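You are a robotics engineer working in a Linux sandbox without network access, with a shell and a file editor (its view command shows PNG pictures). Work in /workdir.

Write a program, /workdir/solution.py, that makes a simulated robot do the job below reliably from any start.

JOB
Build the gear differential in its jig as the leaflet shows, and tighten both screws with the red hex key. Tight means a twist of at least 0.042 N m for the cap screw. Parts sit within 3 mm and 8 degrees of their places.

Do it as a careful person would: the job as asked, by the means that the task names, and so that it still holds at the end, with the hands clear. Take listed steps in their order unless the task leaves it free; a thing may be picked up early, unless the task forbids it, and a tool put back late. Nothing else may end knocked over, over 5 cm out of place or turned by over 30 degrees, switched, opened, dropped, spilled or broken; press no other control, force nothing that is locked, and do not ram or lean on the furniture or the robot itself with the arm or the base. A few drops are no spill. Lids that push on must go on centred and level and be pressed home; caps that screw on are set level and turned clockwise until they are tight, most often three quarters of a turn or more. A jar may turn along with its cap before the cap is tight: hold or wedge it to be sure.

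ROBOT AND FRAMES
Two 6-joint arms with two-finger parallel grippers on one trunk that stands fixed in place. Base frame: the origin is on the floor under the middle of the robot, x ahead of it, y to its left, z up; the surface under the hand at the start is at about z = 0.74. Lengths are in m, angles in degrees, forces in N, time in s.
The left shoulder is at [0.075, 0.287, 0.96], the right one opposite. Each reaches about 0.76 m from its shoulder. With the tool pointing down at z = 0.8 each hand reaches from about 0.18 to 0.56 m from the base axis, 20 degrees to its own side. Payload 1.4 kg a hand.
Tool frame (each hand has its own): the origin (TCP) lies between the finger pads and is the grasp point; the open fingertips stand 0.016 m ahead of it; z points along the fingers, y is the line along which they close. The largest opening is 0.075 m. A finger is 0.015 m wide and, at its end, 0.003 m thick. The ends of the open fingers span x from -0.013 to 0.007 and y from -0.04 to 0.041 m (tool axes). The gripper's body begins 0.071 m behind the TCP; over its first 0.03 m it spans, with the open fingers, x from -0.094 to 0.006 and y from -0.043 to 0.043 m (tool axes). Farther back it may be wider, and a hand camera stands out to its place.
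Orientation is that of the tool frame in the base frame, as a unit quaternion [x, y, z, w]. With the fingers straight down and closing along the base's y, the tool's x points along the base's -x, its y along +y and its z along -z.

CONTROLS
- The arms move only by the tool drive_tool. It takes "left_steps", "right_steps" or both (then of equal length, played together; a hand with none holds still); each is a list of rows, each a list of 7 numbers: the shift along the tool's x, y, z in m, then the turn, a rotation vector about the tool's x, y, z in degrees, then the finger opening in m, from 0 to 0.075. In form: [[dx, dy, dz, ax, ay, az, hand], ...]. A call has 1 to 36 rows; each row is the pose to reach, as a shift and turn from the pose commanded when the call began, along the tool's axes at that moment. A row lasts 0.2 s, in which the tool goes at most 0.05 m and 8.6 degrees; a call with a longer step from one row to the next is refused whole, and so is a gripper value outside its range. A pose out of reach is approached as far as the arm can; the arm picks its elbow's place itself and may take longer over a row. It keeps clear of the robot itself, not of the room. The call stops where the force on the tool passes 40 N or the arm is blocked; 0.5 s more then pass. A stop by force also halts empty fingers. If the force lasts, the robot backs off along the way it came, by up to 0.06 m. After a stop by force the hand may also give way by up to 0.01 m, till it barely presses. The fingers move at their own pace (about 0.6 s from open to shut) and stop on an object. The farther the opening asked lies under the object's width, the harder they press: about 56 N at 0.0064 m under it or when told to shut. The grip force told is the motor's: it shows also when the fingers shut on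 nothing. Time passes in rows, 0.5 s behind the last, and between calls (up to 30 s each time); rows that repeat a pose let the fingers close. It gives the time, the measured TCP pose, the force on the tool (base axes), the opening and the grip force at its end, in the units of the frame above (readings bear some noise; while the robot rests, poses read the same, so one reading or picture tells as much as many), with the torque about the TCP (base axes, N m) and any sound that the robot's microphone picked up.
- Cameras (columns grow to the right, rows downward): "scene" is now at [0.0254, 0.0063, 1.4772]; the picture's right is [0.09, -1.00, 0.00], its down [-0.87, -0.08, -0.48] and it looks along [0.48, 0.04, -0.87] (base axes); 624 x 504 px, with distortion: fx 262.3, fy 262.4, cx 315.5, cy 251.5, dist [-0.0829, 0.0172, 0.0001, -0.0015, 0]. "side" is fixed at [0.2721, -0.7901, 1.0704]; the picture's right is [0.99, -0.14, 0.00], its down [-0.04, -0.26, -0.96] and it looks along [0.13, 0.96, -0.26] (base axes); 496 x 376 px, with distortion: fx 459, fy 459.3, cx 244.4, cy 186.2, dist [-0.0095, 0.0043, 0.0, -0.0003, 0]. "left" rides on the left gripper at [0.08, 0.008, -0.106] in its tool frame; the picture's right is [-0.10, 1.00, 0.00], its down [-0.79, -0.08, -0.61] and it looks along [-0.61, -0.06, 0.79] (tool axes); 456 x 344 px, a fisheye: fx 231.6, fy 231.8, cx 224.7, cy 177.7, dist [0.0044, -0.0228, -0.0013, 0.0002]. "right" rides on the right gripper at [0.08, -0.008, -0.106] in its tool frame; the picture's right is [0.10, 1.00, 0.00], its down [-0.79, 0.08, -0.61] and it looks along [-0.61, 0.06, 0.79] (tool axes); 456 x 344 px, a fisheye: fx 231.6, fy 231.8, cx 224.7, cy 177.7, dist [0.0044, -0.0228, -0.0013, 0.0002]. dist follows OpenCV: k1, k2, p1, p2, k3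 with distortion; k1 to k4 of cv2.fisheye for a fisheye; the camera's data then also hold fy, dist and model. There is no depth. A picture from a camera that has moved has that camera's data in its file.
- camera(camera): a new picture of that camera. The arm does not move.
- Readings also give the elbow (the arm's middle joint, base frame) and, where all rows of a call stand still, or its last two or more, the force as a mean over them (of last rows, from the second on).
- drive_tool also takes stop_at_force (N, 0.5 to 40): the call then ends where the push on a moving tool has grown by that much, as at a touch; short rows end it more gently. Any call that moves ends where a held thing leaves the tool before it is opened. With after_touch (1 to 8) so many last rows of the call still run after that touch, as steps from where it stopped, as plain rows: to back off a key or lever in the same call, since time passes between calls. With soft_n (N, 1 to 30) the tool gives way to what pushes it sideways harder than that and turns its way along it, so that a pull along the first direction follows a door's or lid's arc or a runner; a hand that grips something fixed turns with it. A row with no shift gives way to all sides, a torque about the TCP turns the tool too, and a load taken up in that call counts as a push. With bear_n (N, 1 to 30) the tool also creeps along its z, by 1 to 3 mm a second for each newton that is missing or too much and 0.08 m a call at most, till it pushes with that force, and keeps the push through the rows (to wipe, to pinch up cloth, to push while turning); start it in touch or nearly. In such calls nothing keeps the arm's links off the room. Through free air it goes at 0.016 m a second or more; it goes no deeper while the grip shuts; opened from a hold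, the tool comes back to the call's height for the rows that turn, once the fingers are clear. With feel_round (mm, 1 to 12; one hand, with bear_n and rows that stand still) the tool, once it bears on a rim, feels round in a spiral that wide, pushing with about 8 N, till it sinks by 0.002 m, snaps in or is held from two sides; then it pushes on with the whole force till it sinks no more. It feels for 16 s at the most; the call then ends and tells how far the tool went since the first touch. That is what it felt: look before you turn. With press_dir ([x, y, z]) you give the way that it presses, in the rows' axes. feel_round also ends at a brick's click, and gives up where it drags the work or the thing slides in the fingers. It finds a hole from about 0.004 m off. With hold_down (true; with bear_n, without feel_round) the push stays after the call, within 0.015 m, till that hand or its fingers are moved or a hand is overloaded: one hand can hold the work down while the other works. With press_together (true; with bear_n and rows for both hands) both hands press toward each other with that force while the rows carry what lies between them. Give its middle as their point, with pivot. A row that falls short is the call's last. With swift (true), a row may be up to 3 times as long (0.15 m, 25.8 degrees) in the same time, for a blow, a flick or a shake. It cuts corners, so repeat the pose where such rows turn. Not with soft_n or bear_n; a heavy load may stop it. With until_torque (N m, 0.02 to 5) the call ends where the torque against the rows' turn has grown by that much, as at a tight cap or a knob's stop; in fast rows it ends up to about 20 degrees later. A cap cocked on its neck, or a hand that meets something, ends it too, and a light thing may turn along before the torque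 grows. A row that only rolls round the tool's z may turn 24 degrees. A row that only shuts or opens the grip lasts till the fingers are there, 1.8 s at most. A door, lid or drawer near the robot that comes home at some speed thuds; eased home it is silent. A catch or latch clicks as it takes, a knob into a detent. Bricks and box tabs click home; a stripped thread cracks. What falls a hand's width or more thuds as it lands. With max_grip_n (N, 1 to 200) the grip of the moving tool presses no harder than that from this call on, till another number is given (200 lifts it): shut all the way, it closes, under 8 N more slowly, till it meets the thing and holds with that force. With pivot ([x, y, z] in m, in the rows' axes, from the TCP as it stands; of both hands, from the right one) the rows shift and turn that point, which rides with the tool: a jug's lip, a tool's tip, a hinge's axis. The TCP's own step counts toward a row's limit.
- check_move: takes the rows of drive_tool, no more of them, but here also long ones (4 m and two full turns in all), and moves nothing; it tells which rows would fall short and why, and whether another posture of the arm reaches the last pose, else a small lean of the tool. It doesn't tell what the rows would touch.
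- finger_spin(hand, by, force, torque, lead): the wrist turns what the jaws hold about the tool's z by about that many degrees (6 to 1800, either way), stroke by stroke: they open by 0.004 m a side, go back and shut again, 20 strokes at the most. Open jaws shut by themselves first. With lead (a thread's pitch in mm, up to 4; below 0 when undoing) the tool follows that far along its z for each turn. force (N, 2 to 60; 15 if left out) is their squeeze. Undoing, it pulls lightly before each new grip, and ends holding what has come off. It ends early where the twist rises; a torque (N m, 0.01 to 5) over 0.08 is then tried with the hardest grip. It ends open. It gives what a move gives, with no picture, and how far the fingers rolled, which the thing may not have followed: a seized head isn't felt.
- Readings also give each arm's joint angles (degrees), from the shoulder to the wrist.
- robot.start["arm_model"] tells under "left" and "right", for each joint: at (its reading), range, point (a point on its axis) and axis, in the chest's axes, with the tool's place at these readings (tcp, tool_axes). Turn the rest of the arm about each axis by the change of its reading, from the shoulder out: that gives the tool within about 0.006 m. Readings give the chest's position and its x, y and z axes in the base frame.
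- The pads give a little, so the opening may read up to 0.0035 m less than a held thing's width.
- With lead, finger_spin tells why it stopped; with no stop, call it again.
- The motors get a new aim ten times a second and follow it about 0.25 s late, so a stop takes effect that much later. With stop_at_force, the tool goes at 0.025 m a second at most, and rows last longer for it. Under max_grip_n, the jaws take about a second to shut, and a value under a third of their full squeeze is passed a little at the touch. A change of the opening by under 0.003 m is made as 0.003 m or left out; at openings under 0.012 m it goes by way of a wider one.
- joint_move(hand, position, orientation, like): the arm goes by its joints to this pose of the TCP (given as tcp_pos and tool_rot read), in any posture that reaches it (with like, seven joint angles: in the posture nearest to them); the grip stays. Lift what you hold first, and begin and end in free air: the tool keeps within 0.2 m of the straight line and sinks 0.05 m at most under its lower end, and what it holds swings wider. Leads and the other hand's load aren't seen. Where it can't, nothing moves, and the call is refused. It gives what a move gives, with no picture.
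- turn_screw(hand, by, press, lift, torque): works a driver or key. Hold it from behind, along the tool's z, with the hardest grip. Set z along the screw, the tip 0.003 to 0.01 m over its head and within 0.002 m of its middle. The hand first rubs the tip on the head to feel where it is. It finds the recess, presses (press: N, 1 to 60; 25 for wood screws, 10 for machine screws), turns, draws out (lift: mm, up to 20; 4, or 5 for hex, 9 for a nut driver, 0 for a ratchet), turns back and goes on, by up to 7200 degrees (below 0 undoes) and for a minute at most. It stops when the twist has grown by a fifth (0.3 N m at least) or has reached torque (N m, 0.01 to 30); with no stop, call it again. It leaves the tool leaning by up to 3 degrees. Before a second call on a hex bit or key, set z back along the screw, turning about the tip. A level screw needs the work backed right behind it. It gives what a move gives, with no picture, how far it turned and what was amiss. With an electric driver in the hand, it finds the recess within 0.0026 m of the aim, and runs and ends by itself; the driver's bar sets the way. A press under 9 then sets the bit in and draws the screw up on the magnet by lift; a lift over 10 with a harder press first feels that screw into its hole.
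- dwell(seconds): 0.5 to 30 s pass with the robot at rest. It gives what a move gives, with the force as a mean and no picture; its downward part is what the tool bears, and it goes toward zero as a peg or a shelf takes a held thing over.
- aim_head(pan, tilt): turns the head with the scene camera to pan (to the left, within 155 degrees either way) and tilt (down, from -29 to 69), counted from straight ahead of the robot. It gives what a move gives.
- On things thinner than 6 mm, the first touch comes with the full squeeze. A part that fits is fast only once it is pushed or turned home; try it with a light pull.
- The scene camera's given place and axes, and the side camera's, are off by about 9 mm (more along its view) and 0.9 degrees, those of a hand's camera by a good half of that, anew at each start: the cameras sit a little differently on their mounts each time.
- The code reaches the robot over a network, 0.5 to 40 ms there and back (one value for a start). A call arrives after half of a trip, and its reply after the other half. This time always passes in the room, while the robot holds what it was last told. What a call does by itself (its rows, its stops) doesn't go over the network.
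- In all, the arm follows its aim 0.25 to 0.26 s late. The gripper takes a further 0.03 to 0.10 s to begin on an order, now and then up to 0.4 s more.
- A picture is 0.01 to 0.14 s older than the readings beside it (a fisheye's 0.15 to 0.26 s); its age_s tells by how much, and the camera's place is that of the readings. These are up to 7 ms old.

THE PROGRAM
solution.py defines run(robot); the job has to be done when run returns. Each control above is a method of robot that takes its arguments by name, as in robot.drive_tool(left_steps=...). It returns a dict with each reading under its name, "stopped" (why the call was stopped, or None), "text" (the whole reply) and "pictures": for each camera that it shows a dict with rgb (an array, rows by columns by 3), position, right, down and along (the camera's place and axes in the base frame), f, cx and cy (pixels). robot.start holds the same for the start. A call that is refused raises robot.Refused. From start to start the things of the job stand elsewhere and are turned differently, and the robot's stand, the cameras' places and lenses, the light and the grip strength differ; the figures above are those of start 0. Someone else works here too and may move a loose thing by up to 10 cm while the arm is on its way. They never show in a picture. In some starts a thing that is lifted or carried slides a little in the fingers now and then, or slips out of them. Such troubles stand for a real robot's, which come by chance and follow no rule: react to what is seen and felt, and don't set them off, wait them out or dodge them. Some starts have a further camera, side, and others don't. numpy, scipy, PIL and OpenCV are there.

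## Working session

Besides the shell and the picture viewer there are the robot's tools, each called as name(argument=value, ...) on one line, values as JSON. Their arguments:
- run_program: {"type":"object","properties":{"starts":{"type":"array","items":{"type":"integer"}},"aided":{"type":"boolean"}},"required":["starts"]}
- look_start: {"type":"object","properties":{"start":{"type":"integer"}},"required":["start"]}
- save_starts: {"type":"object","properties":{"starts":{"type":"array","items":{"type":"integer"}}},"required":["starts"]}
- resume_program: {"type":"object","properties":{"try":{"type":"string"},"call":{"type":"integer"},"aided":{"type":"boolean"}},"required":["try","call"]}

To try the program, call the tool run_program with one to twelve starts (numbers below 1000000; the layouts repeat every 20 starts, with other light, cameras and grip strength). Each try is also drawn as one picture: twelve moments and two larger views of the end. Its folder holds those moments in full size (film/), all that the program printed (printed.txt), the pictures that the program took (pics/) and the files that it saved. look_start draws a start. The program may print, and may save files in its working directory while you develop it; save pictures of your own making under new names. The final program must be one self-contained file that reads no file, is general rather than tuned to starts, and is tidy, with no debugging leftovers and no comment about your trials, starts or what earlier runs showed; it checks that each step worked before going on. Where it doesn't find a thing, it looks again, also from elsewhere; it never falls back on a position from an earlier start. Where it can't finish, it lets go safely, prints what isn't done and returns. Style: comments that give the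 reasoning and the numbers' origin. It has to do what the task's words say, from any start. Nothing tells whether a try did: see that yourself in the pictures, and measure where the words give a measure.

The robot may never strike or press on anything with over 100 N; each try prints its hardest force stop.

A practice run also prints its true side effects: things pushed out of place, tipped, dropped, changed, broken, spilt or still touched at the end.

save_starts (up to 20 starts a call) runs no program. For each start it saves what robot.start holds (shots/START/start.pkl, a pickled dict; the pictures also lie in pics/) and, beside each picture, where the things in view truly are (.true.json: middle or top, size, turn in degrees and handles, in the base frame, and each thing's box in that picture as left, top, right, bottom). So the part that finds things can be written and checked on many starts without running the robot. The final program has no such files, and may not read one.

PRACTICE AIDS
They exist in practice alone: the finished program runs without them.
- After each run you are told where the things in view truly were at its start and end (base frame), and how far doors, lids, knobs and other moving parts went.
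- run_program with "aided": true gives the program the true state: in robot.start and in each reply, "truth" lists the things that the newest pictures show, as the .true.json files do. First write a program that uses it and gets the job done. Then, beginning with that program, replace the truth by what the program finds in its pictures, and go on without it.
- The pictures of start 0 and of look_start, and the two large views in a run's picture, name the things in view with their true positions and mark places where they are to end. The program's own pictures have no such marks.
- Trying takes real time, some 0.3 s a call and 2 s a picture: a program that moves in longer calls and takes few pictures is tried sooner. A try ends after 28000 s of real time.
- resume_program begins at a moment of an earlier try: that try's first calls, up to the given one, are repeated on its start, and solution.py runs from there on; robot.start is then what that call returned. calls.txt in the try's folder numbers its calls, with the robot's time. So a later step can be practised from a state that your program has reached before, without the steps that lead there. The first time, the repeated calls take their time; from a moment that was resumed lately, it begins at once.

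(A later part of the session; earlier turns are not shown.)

```bash
cd /workdir && cat ks.py && for s in 144 146; do echo == $s; python3 ks.py 039_start$s | cut -c1-200 | head -120; done
```

```text
import sys,re
f='runs/%s/out.txt'%sys.argv[1];lo=int(sys.argv[2]) if len(sys.argv)>2 else 0;hi=int(sys.argv[3]) if len(sys.argv)>3 else 999
def num(s): return [float(x) for x in s.split()]
def j(s): return ','.join('%.1f'%x for x in num(s))
n=0;line='';rows=[];on=False;tail=''
def out():
    global line,rows
    if line and lo<=n<hi: print(line,' '.join('%.1f,%.1f,%.1f%s'%(*a[0],'' if a[2] else '!') for a in rows[-1:]),'lag %.1f'%max(a[1] for a in rows) if rows else '',tail)
    line='';rows=[]
for l in open(f):
    on|=l.startswith('plan key')
    if not on: continue
    if l.startswith(('sweep','SKIP','Stopped','plan key','=== ','strokes','DEV','Trace')) or any(k in l for k in('trying again','observed','REFUSED','glide off','crept','STUCK')):
        out()
        if lo<=n<hi: print(re.sub(r' +',' ',l.strip())[:130])
    m=re.match(r' feel +(\S+) +(\S+) top (\S+) shift \[(.*?)\] hover \[(.*?)\] read \[(.*?)\] off \[(.*?)\] drift \[(.*?)\]',l)
    if m: out();n+=1;tail='';line='%d a%s/%s t%s s%s hv%s rd%s OFF %s |'%(n,m[1],m[2],m[3],j(m[4])[:-4],j(m[5]),j(m[6]),j(m[7]));continue
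    if line:
        m=re.match(r'\s+(-?\d+) \[(.*?)\] lag (\S+) ex (\S+) (in)?',l)
        if m: rows.append((num(m[2]),float(m[3]),bool(m[5])))
        if l.startswith('    truth'): tail=' '.join('%s%d/%d/%d'%(a[0][0],round(a[1]*1000)-800,a[2],a[3]) for a in eval(l[10:]))
out()
== 144
plan key right 9.99 [-10. 56. 63. 60. -52. -85.] [-10. 56. 61. 63. -52. -85.] 0.045 bend 49 47 lean 50 [ 0. 0. -4.] to [ 536. -293
observed [-1.2 -1.1 0.1 -0.4 1. -0.1] at point [-0.6 -0.8 0.1]
observed [-0.1 -0.9 0.5 -0.3 -0.2 0.4] at point [-0.2 -0.7 0.4]
sweep first screw right [452. 332.]
1 a454/456 t-1.2 s0.0,1.8 hv1.4,0.3,5.1 rd-0.9,1.4,-1.4 OFF 0.2,2.3,-0.6 |   c15/159/0 r73/-85/0
2 a454/454 t-1.8 s0.0,0.0 hv0.5,0.3,2.6 rd-0.1,0.2,-1.6 OFF 0.3,0.3,-1.0 |   c15/161/0 r73/-87/2
3 a432/431 t-2.0 s0.0,0.0 hv0.3,0.4,2.0 rd-0.5,-0.6,-2.6 OFF 0.2,0.3,-2.0 | -1.8,0.3,1.2 lag 1.3 c14/62/0 r72/155/2
4 a452/454 t-2.0 s0.2,0.0 hv0.4,0.3,1.8 rd-0.6,-0.6,-0.4 OFF 0.7,-0.1,0.1 |   c14/62/0 r71/-87/2
5 a452/453 t-1.9 s0.0,0.0 hv0.1,0.8,1.4 rd-0.5,0.2,-3.0 OFF 0.0,1.0,-2.2 | -1.8,0.3,1.2 lag 1.1 c14/-59/0 r71/152/1
6 a452/452 t-2.0 s0.0,0.0 hv0.5,0.0,1.3 rd-0.5,0.3,-3.1 OFF 0.4,1.0,-2.2 | -1.9,-0.6,1.0 lag 1.2 c14/-177/0 r73/155/2
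7 a452/454 t-2.1 s0.2,0.0 hv0.5,0.0,1.4 rd0.4,-0.7,-3.1 OFF 0.1,0.9,-2.2 | -2.4,-0.3,1.1 lag 1.1 c14/61/0 r72/155/2
8 a452/452 t-2.2 s0.2,0.0 hv-1.1,-0.7,0.3 rd-1.3,-1.1,-0.5 OFF -1.1,0.1,0.2 |   c14/61/0 r75/-89/3
9 a452/453 t-2.1 s0.2,0.0 hv0.4,-0.0,2.6 rd-0.2,-0.4,-3.4 OFF 0.3,0.7,-2.5 | -2.3,-0.0,0.8 lag 1.0 c13/-61/0 r74/151/1
10 a450/451 t-2.3 s0.2,0.0 hv-1.4,-0.3,0.4 rd-1.7,-0.5,-0.8 OFF -1.3,0.4,-0.0 |   c13/-61/0 r74/-90/2
11 a450/449 t-2.3 s0.2,0.0 hv0.4,0.3,1.4 rd0.5,-0.9,-0.9 OFF 1.1,-0.3,-0.0 |   c13/-61/0 r73/-92/0
12 a450/451 t-2.3 s0.2,0.0 hv0.5,0.1,3.4 rd0.6,-0.8,-3.4 OFF 0.5,1.0,-2.5 | -1.9,-0.0,0.9 lag 1.3 c13/180/0 r73/154/1
13 a452/451 t-2.4 s0.5,0.0 hv0.7,-0.0,2.9 rd-0.2,0.2,-3.4 OFF 0.5,1.0,-2.4 | -1.8,-0.1,0.9 lag 1.1 c13/61/0 r73/154/1
14 a454/455 t-2.6 s0.5,0.0 hv-0.6,0.9,-1.2 rd-0.5,0.4,-3.4 OFF 0.2,1.2,-2.3 | -2.4,-0.0,1.1 lag 1.1 c13/54/0 r71/154/2
15 a452/452 t-2.7 s0.2,0.0 hv0.5,0.5,1.4 rd-0.5,-1.0,-3.2 OFF -0.1,0.2,-2.2 | -1.7,0.6,1.0 lag 1.0 c13/-64/0 r72/154/2
16 a452/452 t-2.8 s0.2,0.2 hv0.6,0.1,2.3 rd0.1,-0.3,-0.7 OFF 1.4,-0.9,0.1 |   c13/-64/0 r71/-89/2
17 a452/453 t-2.7 s0.0,0.2 hv1.2,-0.5,1.6 rd0.0,-0.7,-3.4 OFF -0.1,0.8,-2.2 | -2.1,-0.0,1.0 lag 1.3 c13/174/0 r72/153/2
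18 a450/450 t-2.8 s0.0,0.0 hv0.6,0.2,1.9 rd-1.7,-1.0,-0.9 OFF -0.7,-0.3,0.1 |   c13/174/0 r71/-91/2
19 a450/450 t-2.8 s0.0,0.0 hv-0.3,1.1,0.2 rd-1.2,1.1,-1.1 OFF -1.1,3.0,-0.0 |   c13/174/0 r73/-91/2
20 a450/450 t-2.8 s0.0,0.0 hv0.6,0.1,1.0 rd-0.3,-0.9,-1.0 OFF 0.3,-0.1,0.1 |   c13/174/0 r73/-92/2
21 a452/452 t-2.7 s0.0,0.0 hv0.1,0.3,0.4 rd0.3,-0.9,-1.0 OFF 0.9,0.3,0.1 |   c13/174/0 r73/-89/2
22 a452/452 t-2.7 s0.0,0.0 hv0.4,-0.0,1.8 rd-1.1,-1.9,-1.0 OFF -1.0,-0.9,-0.0 |   c13/174/0 r71/-89/2
23 a450/449 t-2.7 s0.0,0.0 hv-1.5,-0.9,-0.3 rd-1.6,-1.4,-1.3 OFF -0.2,-0.8,-0.1 |   c13/174/0 r71/-92/1
observed [ 0.6 0. -1.7 0.5 -0.8 0. ] at point [ 0.1 -0.2 -1.6]
observed [-0.2 -1.2 0.5 -0.4 -0.1 0.4] at point [-0.2 -0.9 0.5]
sweep first screw right [452. 332.]
24 a454/455 t-3.5 s-0.0,1.8 hv1.2,0.5,4.3 rd-0.9,1.2,-3.9 OFF -0.1,0.8,-2.9 |   c13/175/0 r73/-87/2
observed [ 0.8 0.1 -0.4 0.2 -0.5 -0.2] at point [ 0.5 -0. -0.4]
glide off left [-0.016 0.968 -2.6 1.437 -0.066 -0.323] None t: 1477.7
observed [-0.6 -0.8 0.5 -0.3 0.2 0.1] at point [-0.5 -0.6 0.5]
sweep first screw right [452. 332.]
25 a454/455 t-3.5 s-0.0,1.8 hv0.2,-0.8,6.3 rd-1.8,-0.4,-1.4 OFF -1.7,1.5,-0.2 |   c13/175/0 r67/-86/3
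26 a454/454 t-3.8 s0.0,0.0 hv-0.8,-0.3,2.1 rd-0.7,-0.2,-3.7 OFF -0.2,1.2,-2.5 | -2.0,-0.6,1.2 lag 0.9 c15/53/4 r69/152/0
27 a452/451 t-3.9 s-0.2,0.5 hv-1.0,-0.5,-0.3 rd-0.7,-1.0,-3.4 OFF -0.3,0.9,-2.2 | -2.1,-0.4,1.0 lag 1.2 c12/55/0 r72/154/3
28 a454/453 t-4.0 s-0.2,0.2 hv-0.8,-1.2,0.7 rd-1.1,-2.4,-1.1 OFF -0.4,-0.9,0.1 |   c12/55/0 r70/-89/2
29 a454/455 t-4.0 s-0.2,0.2 hv0.6,0.0,2.6 rd-0.6,0.0,-3.4 OFF -0.5,1.2,-2.5 | -1.5,-1.4,0.4 lag 1.0 c12/-65/0 r69/153/4
30 a450/451 t-4.1 s-0.2,0.2 hv-0.8,-0.4,-0.5 rd-1.5,0.6,-3.5 OFF 0.1,1.3,-2.5 | -1.1,-0.6,0.7 lag 1.1 c12/177/0 r71/154/5
31 a452/452 t-4.3 s-0.2,0.0 hv-1.2,-1.2,0.7 rd-1.9,-1.9,-1.1 OFF -1.0,-0.9,0.1 |   c12/177/0 r68/-89/2
32 a452/451 t-4.2 s0.0,0.0 hv-0.7,-0.9,-0.6 rd-0.4,-0.2,-3.6 OFF 0.2,1.1,-2.4 | -1.4,-1.2,0.7 lag 1.3 c12/59/0 r70/154/3
33 a452/452 t-4.4 s0.0,0.0 hv-2.1,-0.3,0.0 rd-2.0,0.3,-1.0 OFF -2.1,1.5,-0.0 |   c12/59/0 r72/-90/2
34 a452/450 t-4.4 s0.0,0.0 hv-1.2,-0.4,-0.3 rd0.1,-0.5,-3.7 OFF 0.1,1.3,-2.4 | -1.3,-0.8,0.9 lag 1.1 c11/-58/0 r69/154/5
35 a452/451 t-4.5 s0.0,0.0 hv0.2,-0.5,0.4 rd0.1,0.2,-1.5 OFF 1.6,0.4,-0.0 |   c11/-58/0 r70/-90/3
36 a452/452 t-4.6 s0.0,0.0 hv1.0,-0.0,2.2 rd-0.3,-0.3,-3.6 OFF 0.1,1.2,-2.4 | -1.8,-0.7,0.7 lag 1.3 c11/-179/0 r71/154/2
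37 a452/452 t-4.7 s0.0,0.2 hv0.2,-0.5,0.9 rd0.3,-0.4,-3.6 OFF 0.1,1.3,-2.5 | -1.6,-0.9,0.8 lag 1.2 c11/62/0 r68/154/5
38 a452/453 t-4.9 s0.0,0.0 hv1.0,-0.2,2.0 rd-0.8,0.4,-3.7 OFF -0.1,1.3,-2.5 | -1.6,-0.4,1.1 lag 1.2 c11/-59/0 r70/154/2
39 a452/451 t-5.0 s0.0,0.0 hv-1.1,-0.5,-0.1 rd0.1,-0.5,-3.5 OFF 0.1,1.3,-2.4 | -1.8,-0.8,0.5 lag 1.5 c10/-176/0 r69/155/4
40 a454/453 t-5.2 s0.0,0.0 hv-2.4,-0.2,1.7 rd-3.0,-1.0,-1.0 OFF -2.5,0.4,0.2 |   c10/-176/0 r69/-88/3
41 a454/452 t-5.1 s0.0,0.0 hv-1.1,0.4,-2.0 rd-0.3,-0.8,-3.7 OFF -0.0,1.2,-2.5 | -0.4,-0.3,0.7 lag 2.1 c10/100/0 r64/-171/1
=== CHECKPOINT first screw tight call 1195 t 1928.7 real 2957 cpu 177 MB 316
crept 1.16 [-1.4 -0.8 -3.2] 348
observed [ 1.2 0.5 -0.9 0.7 -1.3 -0.1] at point [ 0.2 -0. -0.8]
observed [-0.3 -0.7 0.1 -0.3 0.2 0.2] at point [-0.2 -0.5 0.1]
sweep second screw right [449. 329.]
42 a452/451 t-1.2 s0.1,-1.8 hv1.5,-0.7,5.3 rd-1.5,-4.9,-9.3 OFF -1.2,-4.5,-8.2 |   c15/-94/0 r74/-90/2
43 a452/453 t-1.2 s0.1,-1.8 hv1.5,0.4,4.6 rd-1.2,-2.2,-1.4 OFF -1.2,-1.6,-0.0 |   c15/-94/0 r74/-89/2
44 a452/452 t-1.2 s0.0,0.0 hv0.5,0.0,0.9 rd0.3,-0.9,-1.2 OFF -0.7,-0.5,-0.0 |   c15/-94/0 r75/-90/4
45 a430/431 t-1.3 s0.0,0.0 hv0.7,0.3,3.0 rd0.1,-1.2,-1.4 OFF -0.1,0.5,-0.2 |   c15/-94/0 r73/-111/3
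46 a452/450 t-1.3 s0.2,0.0 hv0.6,-0.2,1.8 rd-0.2,-0.8,-1.6 OFF -0.1,0.1,0.0 |   c15/-94/0 r74/-91/3
47 a414/416 t-1.3 s0.0,0.0 hv0.4,0.1,1.5 rd1.1,-0.7,-1.4 OFF 1.0,1.1,-0.1 |   c15/-94/0 r74/-125/3
crept 0.85 [ 0.7 -0.1 2.1] 353
48 a414/418 t-1.3 s0.0,0.0 hv0.1,0.7,1.6 rd2.3,0.8,-4.2 OFF 2.1,3.0,-2.5 |   c15/-95/0 r75/-124/2
crept 0.66 [0.5 0.3 2.1] 353
49 a414/414 t-1.2 s0.1,-1.8 hv1.3,0.4,6.1 rd-1.0,-3.3,-9.9 OFF -1.2,-1.1,-8.7 |   c15/-95/0 r74/-127/6
observed [-3.5 -2.3 0.9 -1.3 2.1 -0. ] at point [-2.4 -1.6 0.9]
observed [-0.1 -0.2 -0.2 -0.2 0.1 0.2] at point [-0. -0. -0.3]
sweep second screw right [449. 329.]
50 a414/416 t-1.2 s0.0,-1.8 hv1.5,0.5,4.2 rd0.2,-2.0,-1.2 OFF 0.9,-1.6,0.0 |   c15/-95/0 r76/-126/2
51 a414/414 t-1.2 s0.0,0.0 hv0.6,0.2,2.6 rd0.4,-0.3,-3.6 OFF 0.9,0.7,-2.6 | -1.7,-1.6,0.0 lag 1.2 c14/180/0 r75/151/3
52 a450/451 t-1.3 s0.5,0.0 hv0.4,0.4,1.9 rd0.1,-0.0,-0.8 OFF 1.2,-1.0,-0.0 |   c14/180/0 r77/-91/1
53 a450/450 t-1.3 s0.5,0.0 hv0.5,-0.1,1.7 rd1.1,-0.7,-3.7 OFF -0.0,1.3,-2.6 | -1.2,-1.9,0.4 lag 1.2 c14/59/0 r74/151/2
54 a450/450 t-1.5 s0.2,0.0 hv0.9,-0.7,1.6 rd0.5,-1.6,-1.2 OFF 1.0,-0.9,-0.1 |   c14/59/0 r73/-92/1
55 a450/452 t-1.5 s0.2,0.0 hv0.5,0.1,1.9 rd-0.4,-0.4,-1.2 OFF -0.4,0.0,-0.1 |   c14/59/0 r75/-90/1
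56 a448/447 t-1.6 s0.2,0.0 hv-0.2,0.3,0.8 rd-0.5,0.4,-0.8 OFF 0.4,0.1,-0.0 |   c14/59/0 r73/-95/2
57 a450/449 t-1.6 s0.2,0.2 hv0.6,0.3,2.7 rd-2.2,-0.5,-1.2 OFF -1.9,0.2,-0.0 |   c14/59/0 r75/-92/3
58 a450/450 t-1.6 s0.2,0.2 hv0.6,-0.1,2.5 rd-1.1,-0.5,-1.1 OFF -0.3,-0.5,-0.0 |   c14/59/0 r76/-92/1
59 a450/450 t-1.6 s0.2,0.2 hv0.5,0.4,1.5 rd-0.4,1.2,-3.4 OFF 0.0,1.8,-2.6 | -1.3,-2.1,0.2 lag 1.4 c14/-62/0 r73/152/2
60 a450/449 t-1.8 s0.0,0.5 hv0.5,0.3,1.4 rd-1.0,1.3,-3.3 OFF 0.2,1.3,-2.4 | -1.7,-1.6,0.5 lag 1.1 c14/178/0 r73/151/2
61 a450/448 t-1.9 s0.0,0.2 hv0.0,0.0,1.8 rd-0.8,-0.2,-1.0 OFF 0.5,-0.9,0.1 |   c14/178/0 r73/-93/2
62 a450/449 t-1.8 s0.0,0.2 hv0.7,-0.9,0.9 rd-0.2,-0.3,-1.2 OFF 0.6,-0.4,-0.0 |   c14/177/0 r72/-93/2
63 a450/448 t-1.8 s0.0,0.2 hv-0.5,0.1,1.9 rd-2.0,-0.4,-0.9 OFF -1.8,0.6,-0.0 |   c14/177/0 r74/-93/2
64 a450/450 t-1.8 s0.0,0.2 hv-0.4,-0.4,-0.8 rd-0.6,1.0,-3.6 OFF 0.1,1.5,-2.6 | -1.5,-1.9,0.8 lag 1.1 c13/57/0 r73/151/1
65 a450/451 t-2.0 s0.0,0.2 hv0.5,0.1,2.1 rd-0.2,0.1,-3.4 OFF 0.0,1.1,-2.4 | -1.5,-1.3,0.6 lag 1.6 c13/-66/0 r74/153/3
66 a448/448 t-2.2 s0.0,0.2 hv0.5,0.2,1.9 rd-0.9,0.9,-3.1 OFF 0.2,1.0,-2.4 | -1.9,-1.6,0.1 lag 1.4 c13/177/0 r72/152/5
67 a450/449 t-2.3 s0.0,0.0 hv0.8,-0.3,2.2 rd-0.6,0.1,-3.2 OFF 0.0,1.2,-2.4 | -1.2,-1.6,0.5 lag 1.3 c13/58/0 r71/151/2
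68 a450/451 t-2.5 s0.0,0.2 hv0.6,0.4,1.7 rd-0.4,1.1,-3.4 OFF -0.0,1.8,-2.5 | -1.5,-1.7,0.6 lag 1.5 c13/-64/0 r71/152/2
69 a448/448 t-2.7 s0.0,0.2 hv0.8,0.2,2.6 rd-0.9,1.9,-3.4 OFF 0.1,1.6,-2.4 | -0.9,-1.6,0.7 lag 1.2 c12/178/0 r71/151/3
70 a452/451 t-2.8 s0.0,0.5 hv-1.6,0.2,0.3 rd-1.4,0.2,-0.8 OFF -0.9,0.9,0.0 |   c12/178/0 r73/-91/2
71 a450/450 t-2.8 s0.0,0.5 hv0.4,0.2,2.4 rd-0.2,0.7,-3.4 OFF 0.1,1.8,-2.5 | -1.2,-2.0,0.6 lag 1.2 c12/56/0 r73/151/3
72 a448/447 t-3.0 s0.0,0.2 hv0.2,-0.2,2.1 rd-0.7,0.1,-0.9 OFF 0.9,-0.2,0.1 |   c12/56/0 r70/-95/2
73 a450/451 t-2.9 s0.0,0.2 hv0.4,0.2,2.4 rd-0.3,0.5,-1.0 OFF 0.7,0.8,-0.1 |   c12/56/0 r71/-91/0
74 a448/448 t-2.9 s0.0,0.0 hv0.6,0.3,1.9 rd-1.2,0.8,-1.0 OFF -0.7,1.1,-0.2 |   c12/56/0 r72/-94/1
75 a448/449 t-2.9 s0.0,0.0 hv0.5,0.3,2.4 rd-0.3,1.1,-3.7 OFF 0.3,1.9,-2.5 | -1.7,-2.0,0.8 lag 1.5 c12/-61/0 r70/152/3
76 a450/450 t-3.1 s0.2,0.5 hv1.2,-0.0,1.9 rd0.1,0.7,-1.0 OFF 1.4,0.4,0.1 |   c12/-61/0 r71/-92/1
77 a448/448 t-3.1 s0.2,0.5 hv0.8,-0.9,2.3 rd-0.2,-0.4,-1.2 OFF 0.2,0.3,-0.1 |   c12/-61/0 r71/-94/2
78 a450/450 t-3.1 s0.2,0.8 hv-0.2,0.6,1.0 rd-0.7,0.1,-0.9 OFF -0.7,1.2,-0.1 |   c12/-61/0 r70/-91/2
79 a450/450 t-3.1 s0.2,0.8 hv-0.5,0.3,-0.6 rd-0.2,1.5,-3.2 OFF 0.2,2.4,-2.6 | -1.1,-2.2,0.4 lag 1.3 c12/178/0 r70/151/1
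80 a450/450 t-3.3 s0.2,0.5 hv-1.5,-0.4,0.8 rd-2.1,0.3,-0.9 OFF -1.4,0.9,-0.1 |   c12/178/0 r72/-92/1
81 a450/449 t-3.3 s0.2,0.5 hv1.3,-1.9,0.6 rd0.5,-1.6,-0.8 OFF 1.5,-1.6,-0.1 |   c12/178/0 r71/-92/2
82 a450/450 t-3.3 s0.2,0.5 hv-0.1,-0.1,1.9 rd-1.2,0.6,-0.8 OFF -0.5,0.6,0.0 |   c12/178/0 r73/-92/1
83 a450/449 t-3.3 s0.2,0.5 hv-0.7,-0.2,0.9 rd-0.8,-0.0,-0.8 OFF 0.2,-0.0,-0.0 |   c12/178/0 r72/-92/1
84 a450/450 t-3.3 s0.2,0.8 hv0.8,-0.1,1.5 rd-0.2,1.4,-3.3 OFF 0.1,2.3,-2.5 | -0.5,-1.3,0.3 lag 1.3 c11/57/0 r70/151/2
85 a450/448 t-3.5 s0.2,0.5 hv0.8,-0.3,1.6 rd0.7,-0.0,-0.8 OFF 1.4,0.3,-0.2 |   c11/57/0 r72/-93/2
86 a450/451 t-3.6 s0.0,0.5 hv0.4,0.1,2.1 rd-0.1,-0.2,-0.9 OFF -0.5,1.3,-0.1 |   c11/57/0 r71/-91/1
87 a450/450 t-3.6 s0.2,0.5 hv0.4,0.4,2.1 rd0.4,0.8,-1.0 OFF 0.5,0.8,-0.1 |   c11/57/0 r71/-92/2
88 a450/450 t-3.6 s0.0,0.2 hv0.5,0.1,2.3 rd-1.3,1.5,-1.3 OFF -0.6,1.8,-0.2 |   c11/57/0 r72/-91/1
89 a450/450 t-3.7 s0.0,0.2 hv0.6,0.2,1.9 rd0.0,-0.4,-1.0 OFF 0.3,-0.1,-0.1 |   c11/57/0 r71/-92/2
90 a448/449 t-3.7 s0.0,0.5 hv-0.6,1.0,1.5 rd-1.4,1.1,-1.1 OFF -0.1,0.7,-0.2 |   c11/57/0 r73/-93/1
crept 0.71 [0.4 1.1 1.4] 447
observed [-1.5 -1. -1. -0. -0.2 0. ] at point [-1.5 -1. -1. ]
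observed [-0.2 -0.3 0. -0.1 0.1 0. ] at point [-0.1 -0.3 0. ]
sweep second screw right [446. 327.]
91 a448/449 t-4.5 s0.0,-1.8 hv1.2,0.4,5.7 rd-0.2,-2.0,-1.2 OFF -0.5,-0.9,-0.4 |   c11/57/0 r75/-93/1
92 a448/448 t-4.9 s0.0,0.5 hv0.6,0.1,2.2 rd0.2,1.2,-3.3 OFF 0.3,1.8,-2.5 | -0.5,-1.1,0.8 lag 1.4 c11/-62/0 r72/150/3
93 a448/449 t-5.1 s0.2,0.5 hv0.8,0.2,2.2 rd0.0,0.9,-0.7 OFF 1.0,0.4,-0.1 |   c11/-62/0 r71/-93/1
94 a446/446 t-5.1 s0.2,0.5 hv0.4,-0.0,2.8 rd-0.6,0.6,-1.0 OFF -0.1,1.2,-0.3 |   c11/-62/0 r70/-96/2
95 a446/446 t-5.2 s0.2,0.5 hv0.7,0.4,1.6 rd0.4,-0.4,-1.0 OFF 1.3,0.2,-0.2 |   c11/-62/0 r74/-96/2
== 146
plan key left 9.48 [-39. 61. 63. 2. 32. 23.] [-39. 60. 63. 3. 32. 23.] 0.045 bend 49 49 lean 60 [ 0. -0. -4.] to [ 520. -149. 758.
observed [ 0.4 -0.3 0.6 -0.7 -0. 0.4] at point [0.4 0.2 0.6]
observed [-0.6 1.1 0.4 0.9 0.4 0.5] at point [-0.4 0.6 0.4]
sweep first screw left [217. 97.]
1 a220/220 t-1.2 s0.0,1.8 hv1.6,-1.4,4.1 rd0.2,0.7,-0.5 OFF 0.5,1.0,-0.0 |   c15/59/0 r72/39/1
2 a220/220 t-1.2 s0.0,0.0 hv0.5,-0.5,1.5 rd-0.6,-0.7,-0.8 OFF 0.3,0.1,0.1 |   c15/59/0 r74/39/1
3 a196/196 t-1.1 s0.0,0.0 hv0.7,-0.4,2.3 rd-0.2,0.2,-1.1 OFF 0.6,0.1,-0.4 |   c15/59/0 r73/15/4
4 a180/181 t-1.2 s0.0,0.0 hv0.9,-0.5,1.4 rd-0.5,-0.2,-1.1 OFF 0.4,-0.2,0.1 |   c15/59/0 r74/0/2
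5 a206/206 t-1.1 s-0.2,0.0 hv0.5,-0.2,2.0 rd-1.1,0.5,-1.1 OFF -0.3,-0.2,-0.2 |   c15/59/0 r75/25/3
6 a220/220 t-1.2 s-0.2,0.0 hv0.6,-0.4,1.9 rd-3.7,-0.4,-8.0 OFF -3.6,-1.7,-8.0 |   c15/59/0 r74/39/2
7 a220/220 t-1.2 s0.0,1.8 hv1.3,-1.0,4.4 rd-0.6,1.9,-1.0 OFF -0.1,2.0,0.0 |   c15/59/0 r75/39/2
8 a220/220 t-1.2 s-0.2,0.0 hv0.4,-0.4,2.1 rd-4.1,-0.3,-8.1 OFF -4.2,-1.3,-8.0 |   c15/59/0 r73/39/2
9 a220/220 t-1.2 s0.0,1.8 hv1.2,-1.3,5.1 rd-0.7,1.4,-0.9 OFF -0.7,2.1,-0.1 |   c15/59/0 r74/39/3
observed [-1.1 0.5 -0.9 0.1 0.7 -0. ] at point [-0.7 0.4 -1. ]
observed [-0.6 0.1 0.3 -0.1 0.4 0.4] at point [-0.3 0.1 0.3]
sweep first screw left [219. 99.]
10 a222/222 t-1.3 s-0.2,0.0 hv0.4,-0.5,2.7 rd-1.6,-0.2,-1.1 OFF -0.6,-0.7,-0.5 |   c15/59/0 r74/41/2
11 a222/222 t-1.4 s0.0,0.2 hv0.8,-0.5,2.5 rd-3.9,-0.8,-8.6 OFF -4.0,-2.2,-8.4 |   c15/59/0 r74/41/2
12 a222/222 t-1.2 s0.0,1.8 hv1.2,-1.1,5.0 rd-1.6,1.7,-1.3 OFF -1.6,1.2,-0.7 |   c15/59/0 r73/41/2
13 a222/222 t-1.9 s0.0,0.2 hv0.4,-0.5,2.3 rd-0.7,0.3,-0.7 OFF -0.5,-0.0,0.1 |   c15/59/0 r74/41/2
14 a186/184 t-1.8 s-0.2,0.0 hv0.5,-0.3,2.8 rd-1.4,0.4,-1.0 OFF -0.6,0.4,-0.0 |   c15/59/0 r75/3/3
15 a202/202 t-1.9 s0.0,0.0 hv0.4,-0.5,2.7 rd-1.0,-0.0,-0.9 OFF -0.4,-0.4,-0.0 |   c15/59/0 r75/21/2
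16 a222/223 t-1.9 s0.2,0.2 hv0.4,-0.6,2.1 rd0.0,0.6,-0.5 OFF 0.1,-0.0,0.0 |   c15/59/0 r74/41/1
17 a184/184 t-1.9 s0.0,-0.2 hv0.8,-0.3,3.0 rd-0.1,0.1,-1.0 OFF 0.5,0.4,-0.1 |   c15/59/0 r73/3/4
18 a206/206 t-1.9 s0.2,0.5 hv0.7,-0.6,1.6 rd-0.2,-0.0,-1.0 OFF 0.7,-0.3,-0.2 |   c15/59/0 r75/25/2
observed [-0.6 0.4 -0.5 0.1 0.4 -0.1] at point [-0.4 0.4 -0.5]
observed [-0.1 0.1 0.4 -0. 0.2 0.1] at point [-0. 0.1 0.4]
sweep first screw left [219. 99.]
19 a222/221 t-1.2 s0.0,1.8 hv1.3,-0.9,5.0 rd-0.2,2.7,-1.3 OFF -0.3,1.6,-0.6 |   c15/59/0 r74/40/2
20 a222/222 t-1.8 s0.2,0.5 hv0.6,-0.3,2.9 rd-0.4,1.1,-0.8 OFF -0.4,0.3,-0.1 |   c15/59/0 r75/41/2
21 a186/184 t-1.9 s-0.2,-0.2 hv0.7,-0.6,3.4 rd-0.6,-0.2,-1.1 OFF 0.6,-0.0,-0.3 |   c15/59/0 r73/3/4
22 a202/203 t-1.9 s-0.2,0.5 hv0.7,-0.2,1.9 rd-0.9,0.9,-1.0 OFF -0.3,-0.3,0.0 |   c15/59/0 r74/22/2
23 a182/183 t-1.9 s-0.5,-0.5 hv2.0,-1.9,7.8 rd-1.4,-0.7,-1.0 OFF -0.7,0.4,0.2 |   c15/59/0 r75/2/2
24 a222/222 t-1.8 s0.8,0.2 hv0.5,-0.7,2.6 rd-3.1,-0.0,-8.6 OFF -3.1,-0.8,-8.4 |   c15/59/0 r73/41/3
observed [-0.9 0.4 -0.6 0.1 0.5 -0. ] at point [-0.6 0.4 -0.6]
observed [ 0. 0. 0.3 -0.1 0.2 0.2] at point [0.2 0.1 0.3]
sweep first screw left [219. 99.]
25 a222/223 t-1.2 s0.0,1.8 hv1.1,-1.2,5.4 rd-0.8,1.9,-1.5 OFF -0.6,1.4,-1.0 |   c15/59/0 r74/42/1
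26 a222/222 t-2.2 s0.5,0.2 hv0.2,-0.8,1.6 rd-0.1,0.4,-0.6 OFF 0.2,-0.2,-0.1 |   c15/59/0 r73/41/1
27 a204/203 t-2.2 s0.0,0.8 hv0.7,-0.6,2.2 rd-0.4,0.8,-1.3 OFF 0.5,1.3,-0.1 |   c15/59/0 r74/22/3
28 a184/185 t-2.2 s-0.2,-0.8 hv0.5,-0.4,1.8 rd-0.7,-0.3,-1.3 OFF -0.1,-0.6,0.1 |   c15/59/0 r73/4/2
29 a222/222 t-2.2 s0.5,0.8 hv0.7,-0.6,2.9 rd-0.2,0.9,-0.7 OFF 0.4,0.3,0.0 |   c15/59/0 r73/41/2
30 a202/201 t-2.2 s-0.8,0.5 hv0.5,-0.6,2.4 rd-4.5,1.8,-9.0 OFF -4.9,1.6,-7.9 |   c15/59/0 r74/20/4
31 a202/202 t-1.2 s0.0,1.8 hv1.3,-1.2,5.6 rd-1.1,1.8,-1.9 OFF -0.3,1.5,-1.1 |   c15/59/0 r73/21/4
32 a202/201 t-2.3 s-0.8,0.5 hv0.4,-0.3,2.7 rd-5.0,1.9,-8.6 OFF -5.2,0.9,-7.8 |   c15/59/0 r73/20/5
33 a202/202 t-1.2 s0.0,1.8 hv1.3,-1.0,5.5 rd-0.9,2.2,-1.8 OFF -0.2,2.1,-1.2 |   c15/59/0 r72/21/4
observed [-1.5 0.7 -0.3 0.3 0.8 -0. ] at point [-1.1 0.6 -0.3]
observed [ 0.2 0. 0.3 -0.1 0.2 0.3] at point [0.3 0.1 0.3]
sweep first screw left [219. 99.]
34 a202/201 t-2.4 s-0.2,0.2 hv0.5,-0.4,2.5 rd-0.8,0.8,-0.5 OFF -0.3,0.7,0.3 |   c15/59/0 r73/19/3
35 a222/223 t-2.2 s0.2,-0.8 hv0.7,-0.5,2.1 rd-3.0,-0.5,-8.2 OFF -3.2,-1.7,-8.0 |   c15/59/0 r73/41/3
36 a222/221 t-1.2 s0.0,1.8 hv1.5,-1.3,5.2 rd-4.0,1.0,-9.5 OFF -4.4,-0.4,-9.1 |   c15/59/0 r74/39/3
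37 a222/222 t-1.2 s0.0,1.8 hv1.4,-1.0,5.4 rd-0.8,2.0,-1.7 OFF -0.9,0.8,-0.9 |   c15/59/0 r74/41/2
the first screw does not get tight; trying again
observed [-0.7 0.5 -0.4 0.1 0. -0.1] at point [-0.7 0.5 -0.4]
observed [-0. -0.1 0.6 -0.2 0.2 0.1] at point [ 0.1 -0. 0.6]
sweep first screw left [219. 99.]
38 a222/222 t-2.1 s0.0,0.0 hv0.6,-0.5,2.6 rd-3.4,0.9,-8.3 OFF -3.5,-0.4,-8.0 |   c15/59/0 r73/41/2
observed [-0.5 0.4 -0.3 0.1 0.2 -0. ] at point [-0.4 0.3 -0.3]
observed [0.3 0.2 0.2 0. 0. 0.1] at point [0.4 0.2 0.2]
sweep first screw left [219. 99.]
39 a222/223 t-1.2 s0.0,1.8 hv1.3,-1.3,5.4 rd-0.5,1.8,-1.2 OFF -0.7,1.3,-0.5 |   c15/59/0 r75/41/2
40 a222/221 t-1.7 s0.0,0.0 hv0.5,-0.6,2.3 rd-4.2,1.3,-8.7 OFF -4.9,0.2,-8.0 |   c15/59/0 r74/40/3
41 a222/222 t-1.2 s0.0,1.8 hv1.4,-1.0,5.3 rd-1.0,2.2,-1.5 OFF -1.3,1.8,-0.6 |   c15/59/0 r73/41/2
42 a222/222 t-1.8 s0.0,0.0 hv0.6,-0.6,2.3 rd-4.0,-0.3,-8.9 OFF -4.6,-1.1,-8.2 |   c15/59/0 r74/40/3
43 a222/222 t-1.2 s0.0,1.8 hv1.3,-1.2,5.3 rd-4.6,1.1,-9.0 OFF -5.3,0.3,-8.7 |   c15/59/0 r75/41/3
44 a222/222 t-1.2 s0.0,1.8 hv1.4,-1.3,5.3 rd-5.5,2.1,-9.4 OFF -6.1,1.5,-8.8 |   c15/59/0 r75/40/3
45 a222/222 t-1.2 s0.0,1.8 hv1.1,-1.2,5.4 rd-5.8,2.7,-9.5 OFF -6.6,2.1,-8.8 |   c15/59/0 r77/40/3
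46 a222/222 t-1.2 s0.0,1.8 hv1.4,-0.9,5.5 rd-3.8,1.5,-9.0 OFF -4.8,-0.0,-8.6 |   c15/59/0 r75/40/3
47 a222/222 t-1.2 s0.0,1.8 hv1.5,-1.2,4.6 rd-4.3,2.3,-9.2 OFF -4.9,0.8,-8.8 |   c15/59/0 r76/40/3
observed [-0.9 0.5 -0.5 0.1 0.4 -0.1] at point [-0.7 0.4 -0.5]
observed [-0. -0. 0.3 -0.1 0.1 0.2] at point [0.1 0.1 0.3]
sweep first screw left [219. 99.]
48 a222/221 t-1.2 s0.0,1.8 hv1.1,-0.2,4.7 rd-1.0,2.0,-1.4 OFF -1.4,0.9,-0.7 |   c15/59/0 r75/39/2
49 a222/221 t-1.9 s0.0,0.0 hv0.5,-0.4,2.0 rd-3.7,-0.1,-8.6 OFF -4.5,-0.9,-8.2 |   c15/59/0 r75/40/2
50 a222/221 t-1.2 s0.0,1.8 hv1.2,-1.1,4.7 rd-4.7,1.5,-9.3 OFF -5.6,0.2,-8.8 |   c15/59/0 r74/39/2
51 a222/222 t-1.2 s0.0,1.8 hv0.8,-0.6,4.6 rd-1.2,2.0,-1.7 OFF -1.8,1.7,-0.8 |   c15/59/0 r74/41/2
52 a222/222 t-2.0 s0.0,0.0 hv0.6,-0.4,2.4 rd-3.7,-0.0,-8.5 OFF -4.1,-0.5,-8.3 |   c15/59/0 r74/40/3
53 a222/222 t-1.2 s0.0,1.8 hv1.3,-1.4,5.6 rd-3.7,0.9,-8.9 OFF -4.6,-0.3,-8.9 |   c15/59/0 r74/40/3
54 a222/221 t-1.2 s0.0,1.8 hv1.5,-1.4,4.4 rd-4.8,1.2,-9.4 OFF -5.6,-0.1,-8.8 |   c15/59/0 r73/40/3
55 a222/222 t-1.2 s0.0,1.8 hv1.2,-1.1,5.1 rd-4.6,1.0,-9.3 OFF -5.4,0.3,-8.9 |   c15/59/0 r73/40/3
56 a222/222 t-1.2 s0.0,1.8 hv1.2,-1.2,4.9 rd-4.6,1.5,-9.3 OFF -5.5,0.1,-8.9 |   c15/59/0 r74/40/3
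observed [-0.8 0.4 -0.4 0.1 0.3 -0.1] at point [-0.7 0.4 -0.4]
observed [ 0.1 -0.1 0.5 -0.2 0.1 0.1] at point [ 0.2 -0. 0.5]
sweep first screw left [219. 99.]
57 a222/221 t-1.2 s0.0,1.8 hv1.4,-1.0,5.2 rd-3.7,2.1,-9.0 OFF -4.5,0.6,-8.7 |   c15/59/0 r74/39/3
58 a222/222 t-1.2 s0.0,1.8 hv1.3,-1.1,4.6 rd-1.6,2.3,-1.7 OFF -2.3,1.3,-0.5 |   c15/59/0 r74/40/2
59 a222/222 t-1.7 s0.0,0.0 hv0.4,-0.6,2.2 rd-3.7,0.2,-9.0 OFF -4.7,-0.6,-8.1 |   c15/59/0 r74/40/2
60 a222/223 t-1.2 s0.0,1.8 hv1.2,-1.0,5.3 rd-0.9,1.6,-2.0 OFF -1.4,1.6,-0.7 |   c15/59/0 r75/41/2
61 a222/222 t-1.9 s0.0,0.0 hv0.6,-0.5,2.2 rd-3.7,0.5,-8.9 OFF -4.5,-0.3,-8.1 |   c15/59/0 r74/40/3
62 a222/222 t-1.2 s0.0,1.8 hv1.1,-1.2,6.0 rd-4.6,2.8,-9.1 OFF -5.5,1.0,-8.7 |   c15/59/0 r76/40/3
63 a222/222 t-1.2 s0.0,1.8 hv1.3,-1.1,5.1 rd-0.9,1.9,-1.9 OFF -0.9,1.7,-0.8 |   c15/59/0 r74/41/3
64 a222/222 t-2.0 s0.0,0.0 hv0.6,-0.2,2.2 rd-3.3,0.2,-8.8 OFF -4.2,-1.1,-8.2 |   c15/59/0 r75/40/4
65 a222/222 t-1.2 s0.0,1.8 hv1.2,-1.3,5.4 rd-3.8,1.5,-9.5 OFF -4.5,0.4,-8.9 |   c15/59/0 r74/40/4
observed [-1. 0.6 -0.1 0.2 0.5 0. ] at point [-0.7 0.5 -0.1]
observed [ 0.1 -0. 0.3 -0.1 0.2 0.2] at point [0.2 0. 0.3]
sweep first screw left [219. 99.]
66 a222/223 t-1.2 s0.0,1.8 hv1.2,-1.4,5.6 rd-4.2,1.5,-9.1 OFF -4.8,0.4,-8.7 |   c15/59/0 r74/41/2
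67 a222/222 t-1.2 s0.0,1.8 hv1.3,-0.9,4.6 rd-3.7,0.5,-9.0 OFF -4.7,-0.7,-8.6 |   c15/59/0 r74/40/3
68 a222/223 t-1.2 s0.0,1.8 hv1.3,-1.1,5.0 rd-1.0,1.1,-1.6 OFF -0.7,1.4,-0.5 |   c15/59/0 r76/41/2
69 a222/222 t-1.7 s0.0,0.0 hv0.6,-0.4,1.9 rd-3.4,0.2,-8.9 OFF -4.2,-0.9,-8.1 |   c15/59/0 r74/40/3
70 a222/222 t-1.2 s0.0,1.8 hv1.3,-1.3,5.5 rd-3.5,1.9,-9.1 OFF -4.3,0.5,-8.6 |   c15/59/0 r75/40/3
71 a222/223 t-1.2 s0.0,1.8 hv1.4,-1.0,5.1 rd-0.7,2.2,-1.6 OFF -0.2,1.6,-0.6 |   c15/59/0 r74/41/1
72 a222/222 t-1.8 s0.0,0.0 hv0.1,-1.1,2.8 rd-3.8,-0.1,-8.8 OFF -4.5,-0.6,-8.1 |   c15/59/0 r73/40/3
73 a222/222 t-1.2 s0.0,1.8 hv1.1,-1.5,5.5 rd-1.4,1.1,-1.6 OFF -1.2,1.9,-0.6 |   c15/59/0 r73/41/2
74 a222/222 t-1.8 s0.0,0.0 hv0.4,-0.6,2.3 rd-4.2,-0.1,-8.7 OFF -5.2,-1.0,-8.2 |   c15/59/0 r75/40/4
the first screw does not get tight; trying again
observed [-1.1 0.7 -0.6 0.3 0.5 -0. ] at point [-0.9 0.6 -0.6]
observed [ 0.4 0. 0.6 -0.1 0.1 0.1] at point [0.4 0.1 0.6]
sweep first screw left [219. 99.]
75 a222/222 t-1.2 s0.0,1.8 hv1.3,-1.2,5.2 rd-0.6,0.9,-1.2 OFF -1.5,0.4,-0.5 |   c15/59/0 r75/40/1
76 a222/222 t-1.7 s0.0,0.0 hv0.6,-0.5,2.4 rd-3.5,0.1,-8.7 OFF -4.5,-0.5,-8.4 |   c15/59/0 r75/40/3
77 a222/222 t-1.2 s0.0,1.8 hv1.3,-1.2,4.7 rd-0.8,1.6,-1.3 OFF -0.9,1.0,-0.4 |   c15/59/0 r75/40/1
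78 a222/222 t-1.6 s0.0,0.0 hv0.7,-0.6,1.7 rd-3.3,0.1,-8.8 OFF -3.9,-0.2,-8.4 |   c15/59/0 r77/40/4
79 a222/222 t-1.2 s0.0,1.8 hv1.4,-1.5,5.6 rd-4.6,1.1,-9.0 OFF -5.7,0.5,-8.7 |   c15/59/0 r76/40/3
80 a222/222 t-1.2 s0.0,1.8 hv1.3,-1.1,5.5 rd-3.6,1.2,-8.9 OFF -4.3,0.3,-8.8 |   c15/59/0 r74/40/3
81 a222/222 t-1.2 s0.0,1.8 hv1.4,-1.2,5.5 rd-4.4,0.3,-9.1 OFF -5.5,-0.8,-8.8 |   c15/59/0 r74/40/3
82 a222/222 t-1.2 s0.0,1.8 hv1.5,-1.2,5.1 rd-4.3,0.9,-9.3 OFF -5.1,0.7,-8.8 |   c15/59/0 r75/40/3
83 a222/222 t-1.2 s0.0,1.8 hv1.1,-1.3,5.0 rd-3.6,1.0,-8.7 OFF -6.2,0.7,-8.8 |   c15/59/0 r74/40/3
observed [-0.8 0.6 -0.5 0.2 0.2 -0.2] at point [-0.7 0.5 -0.5]
```

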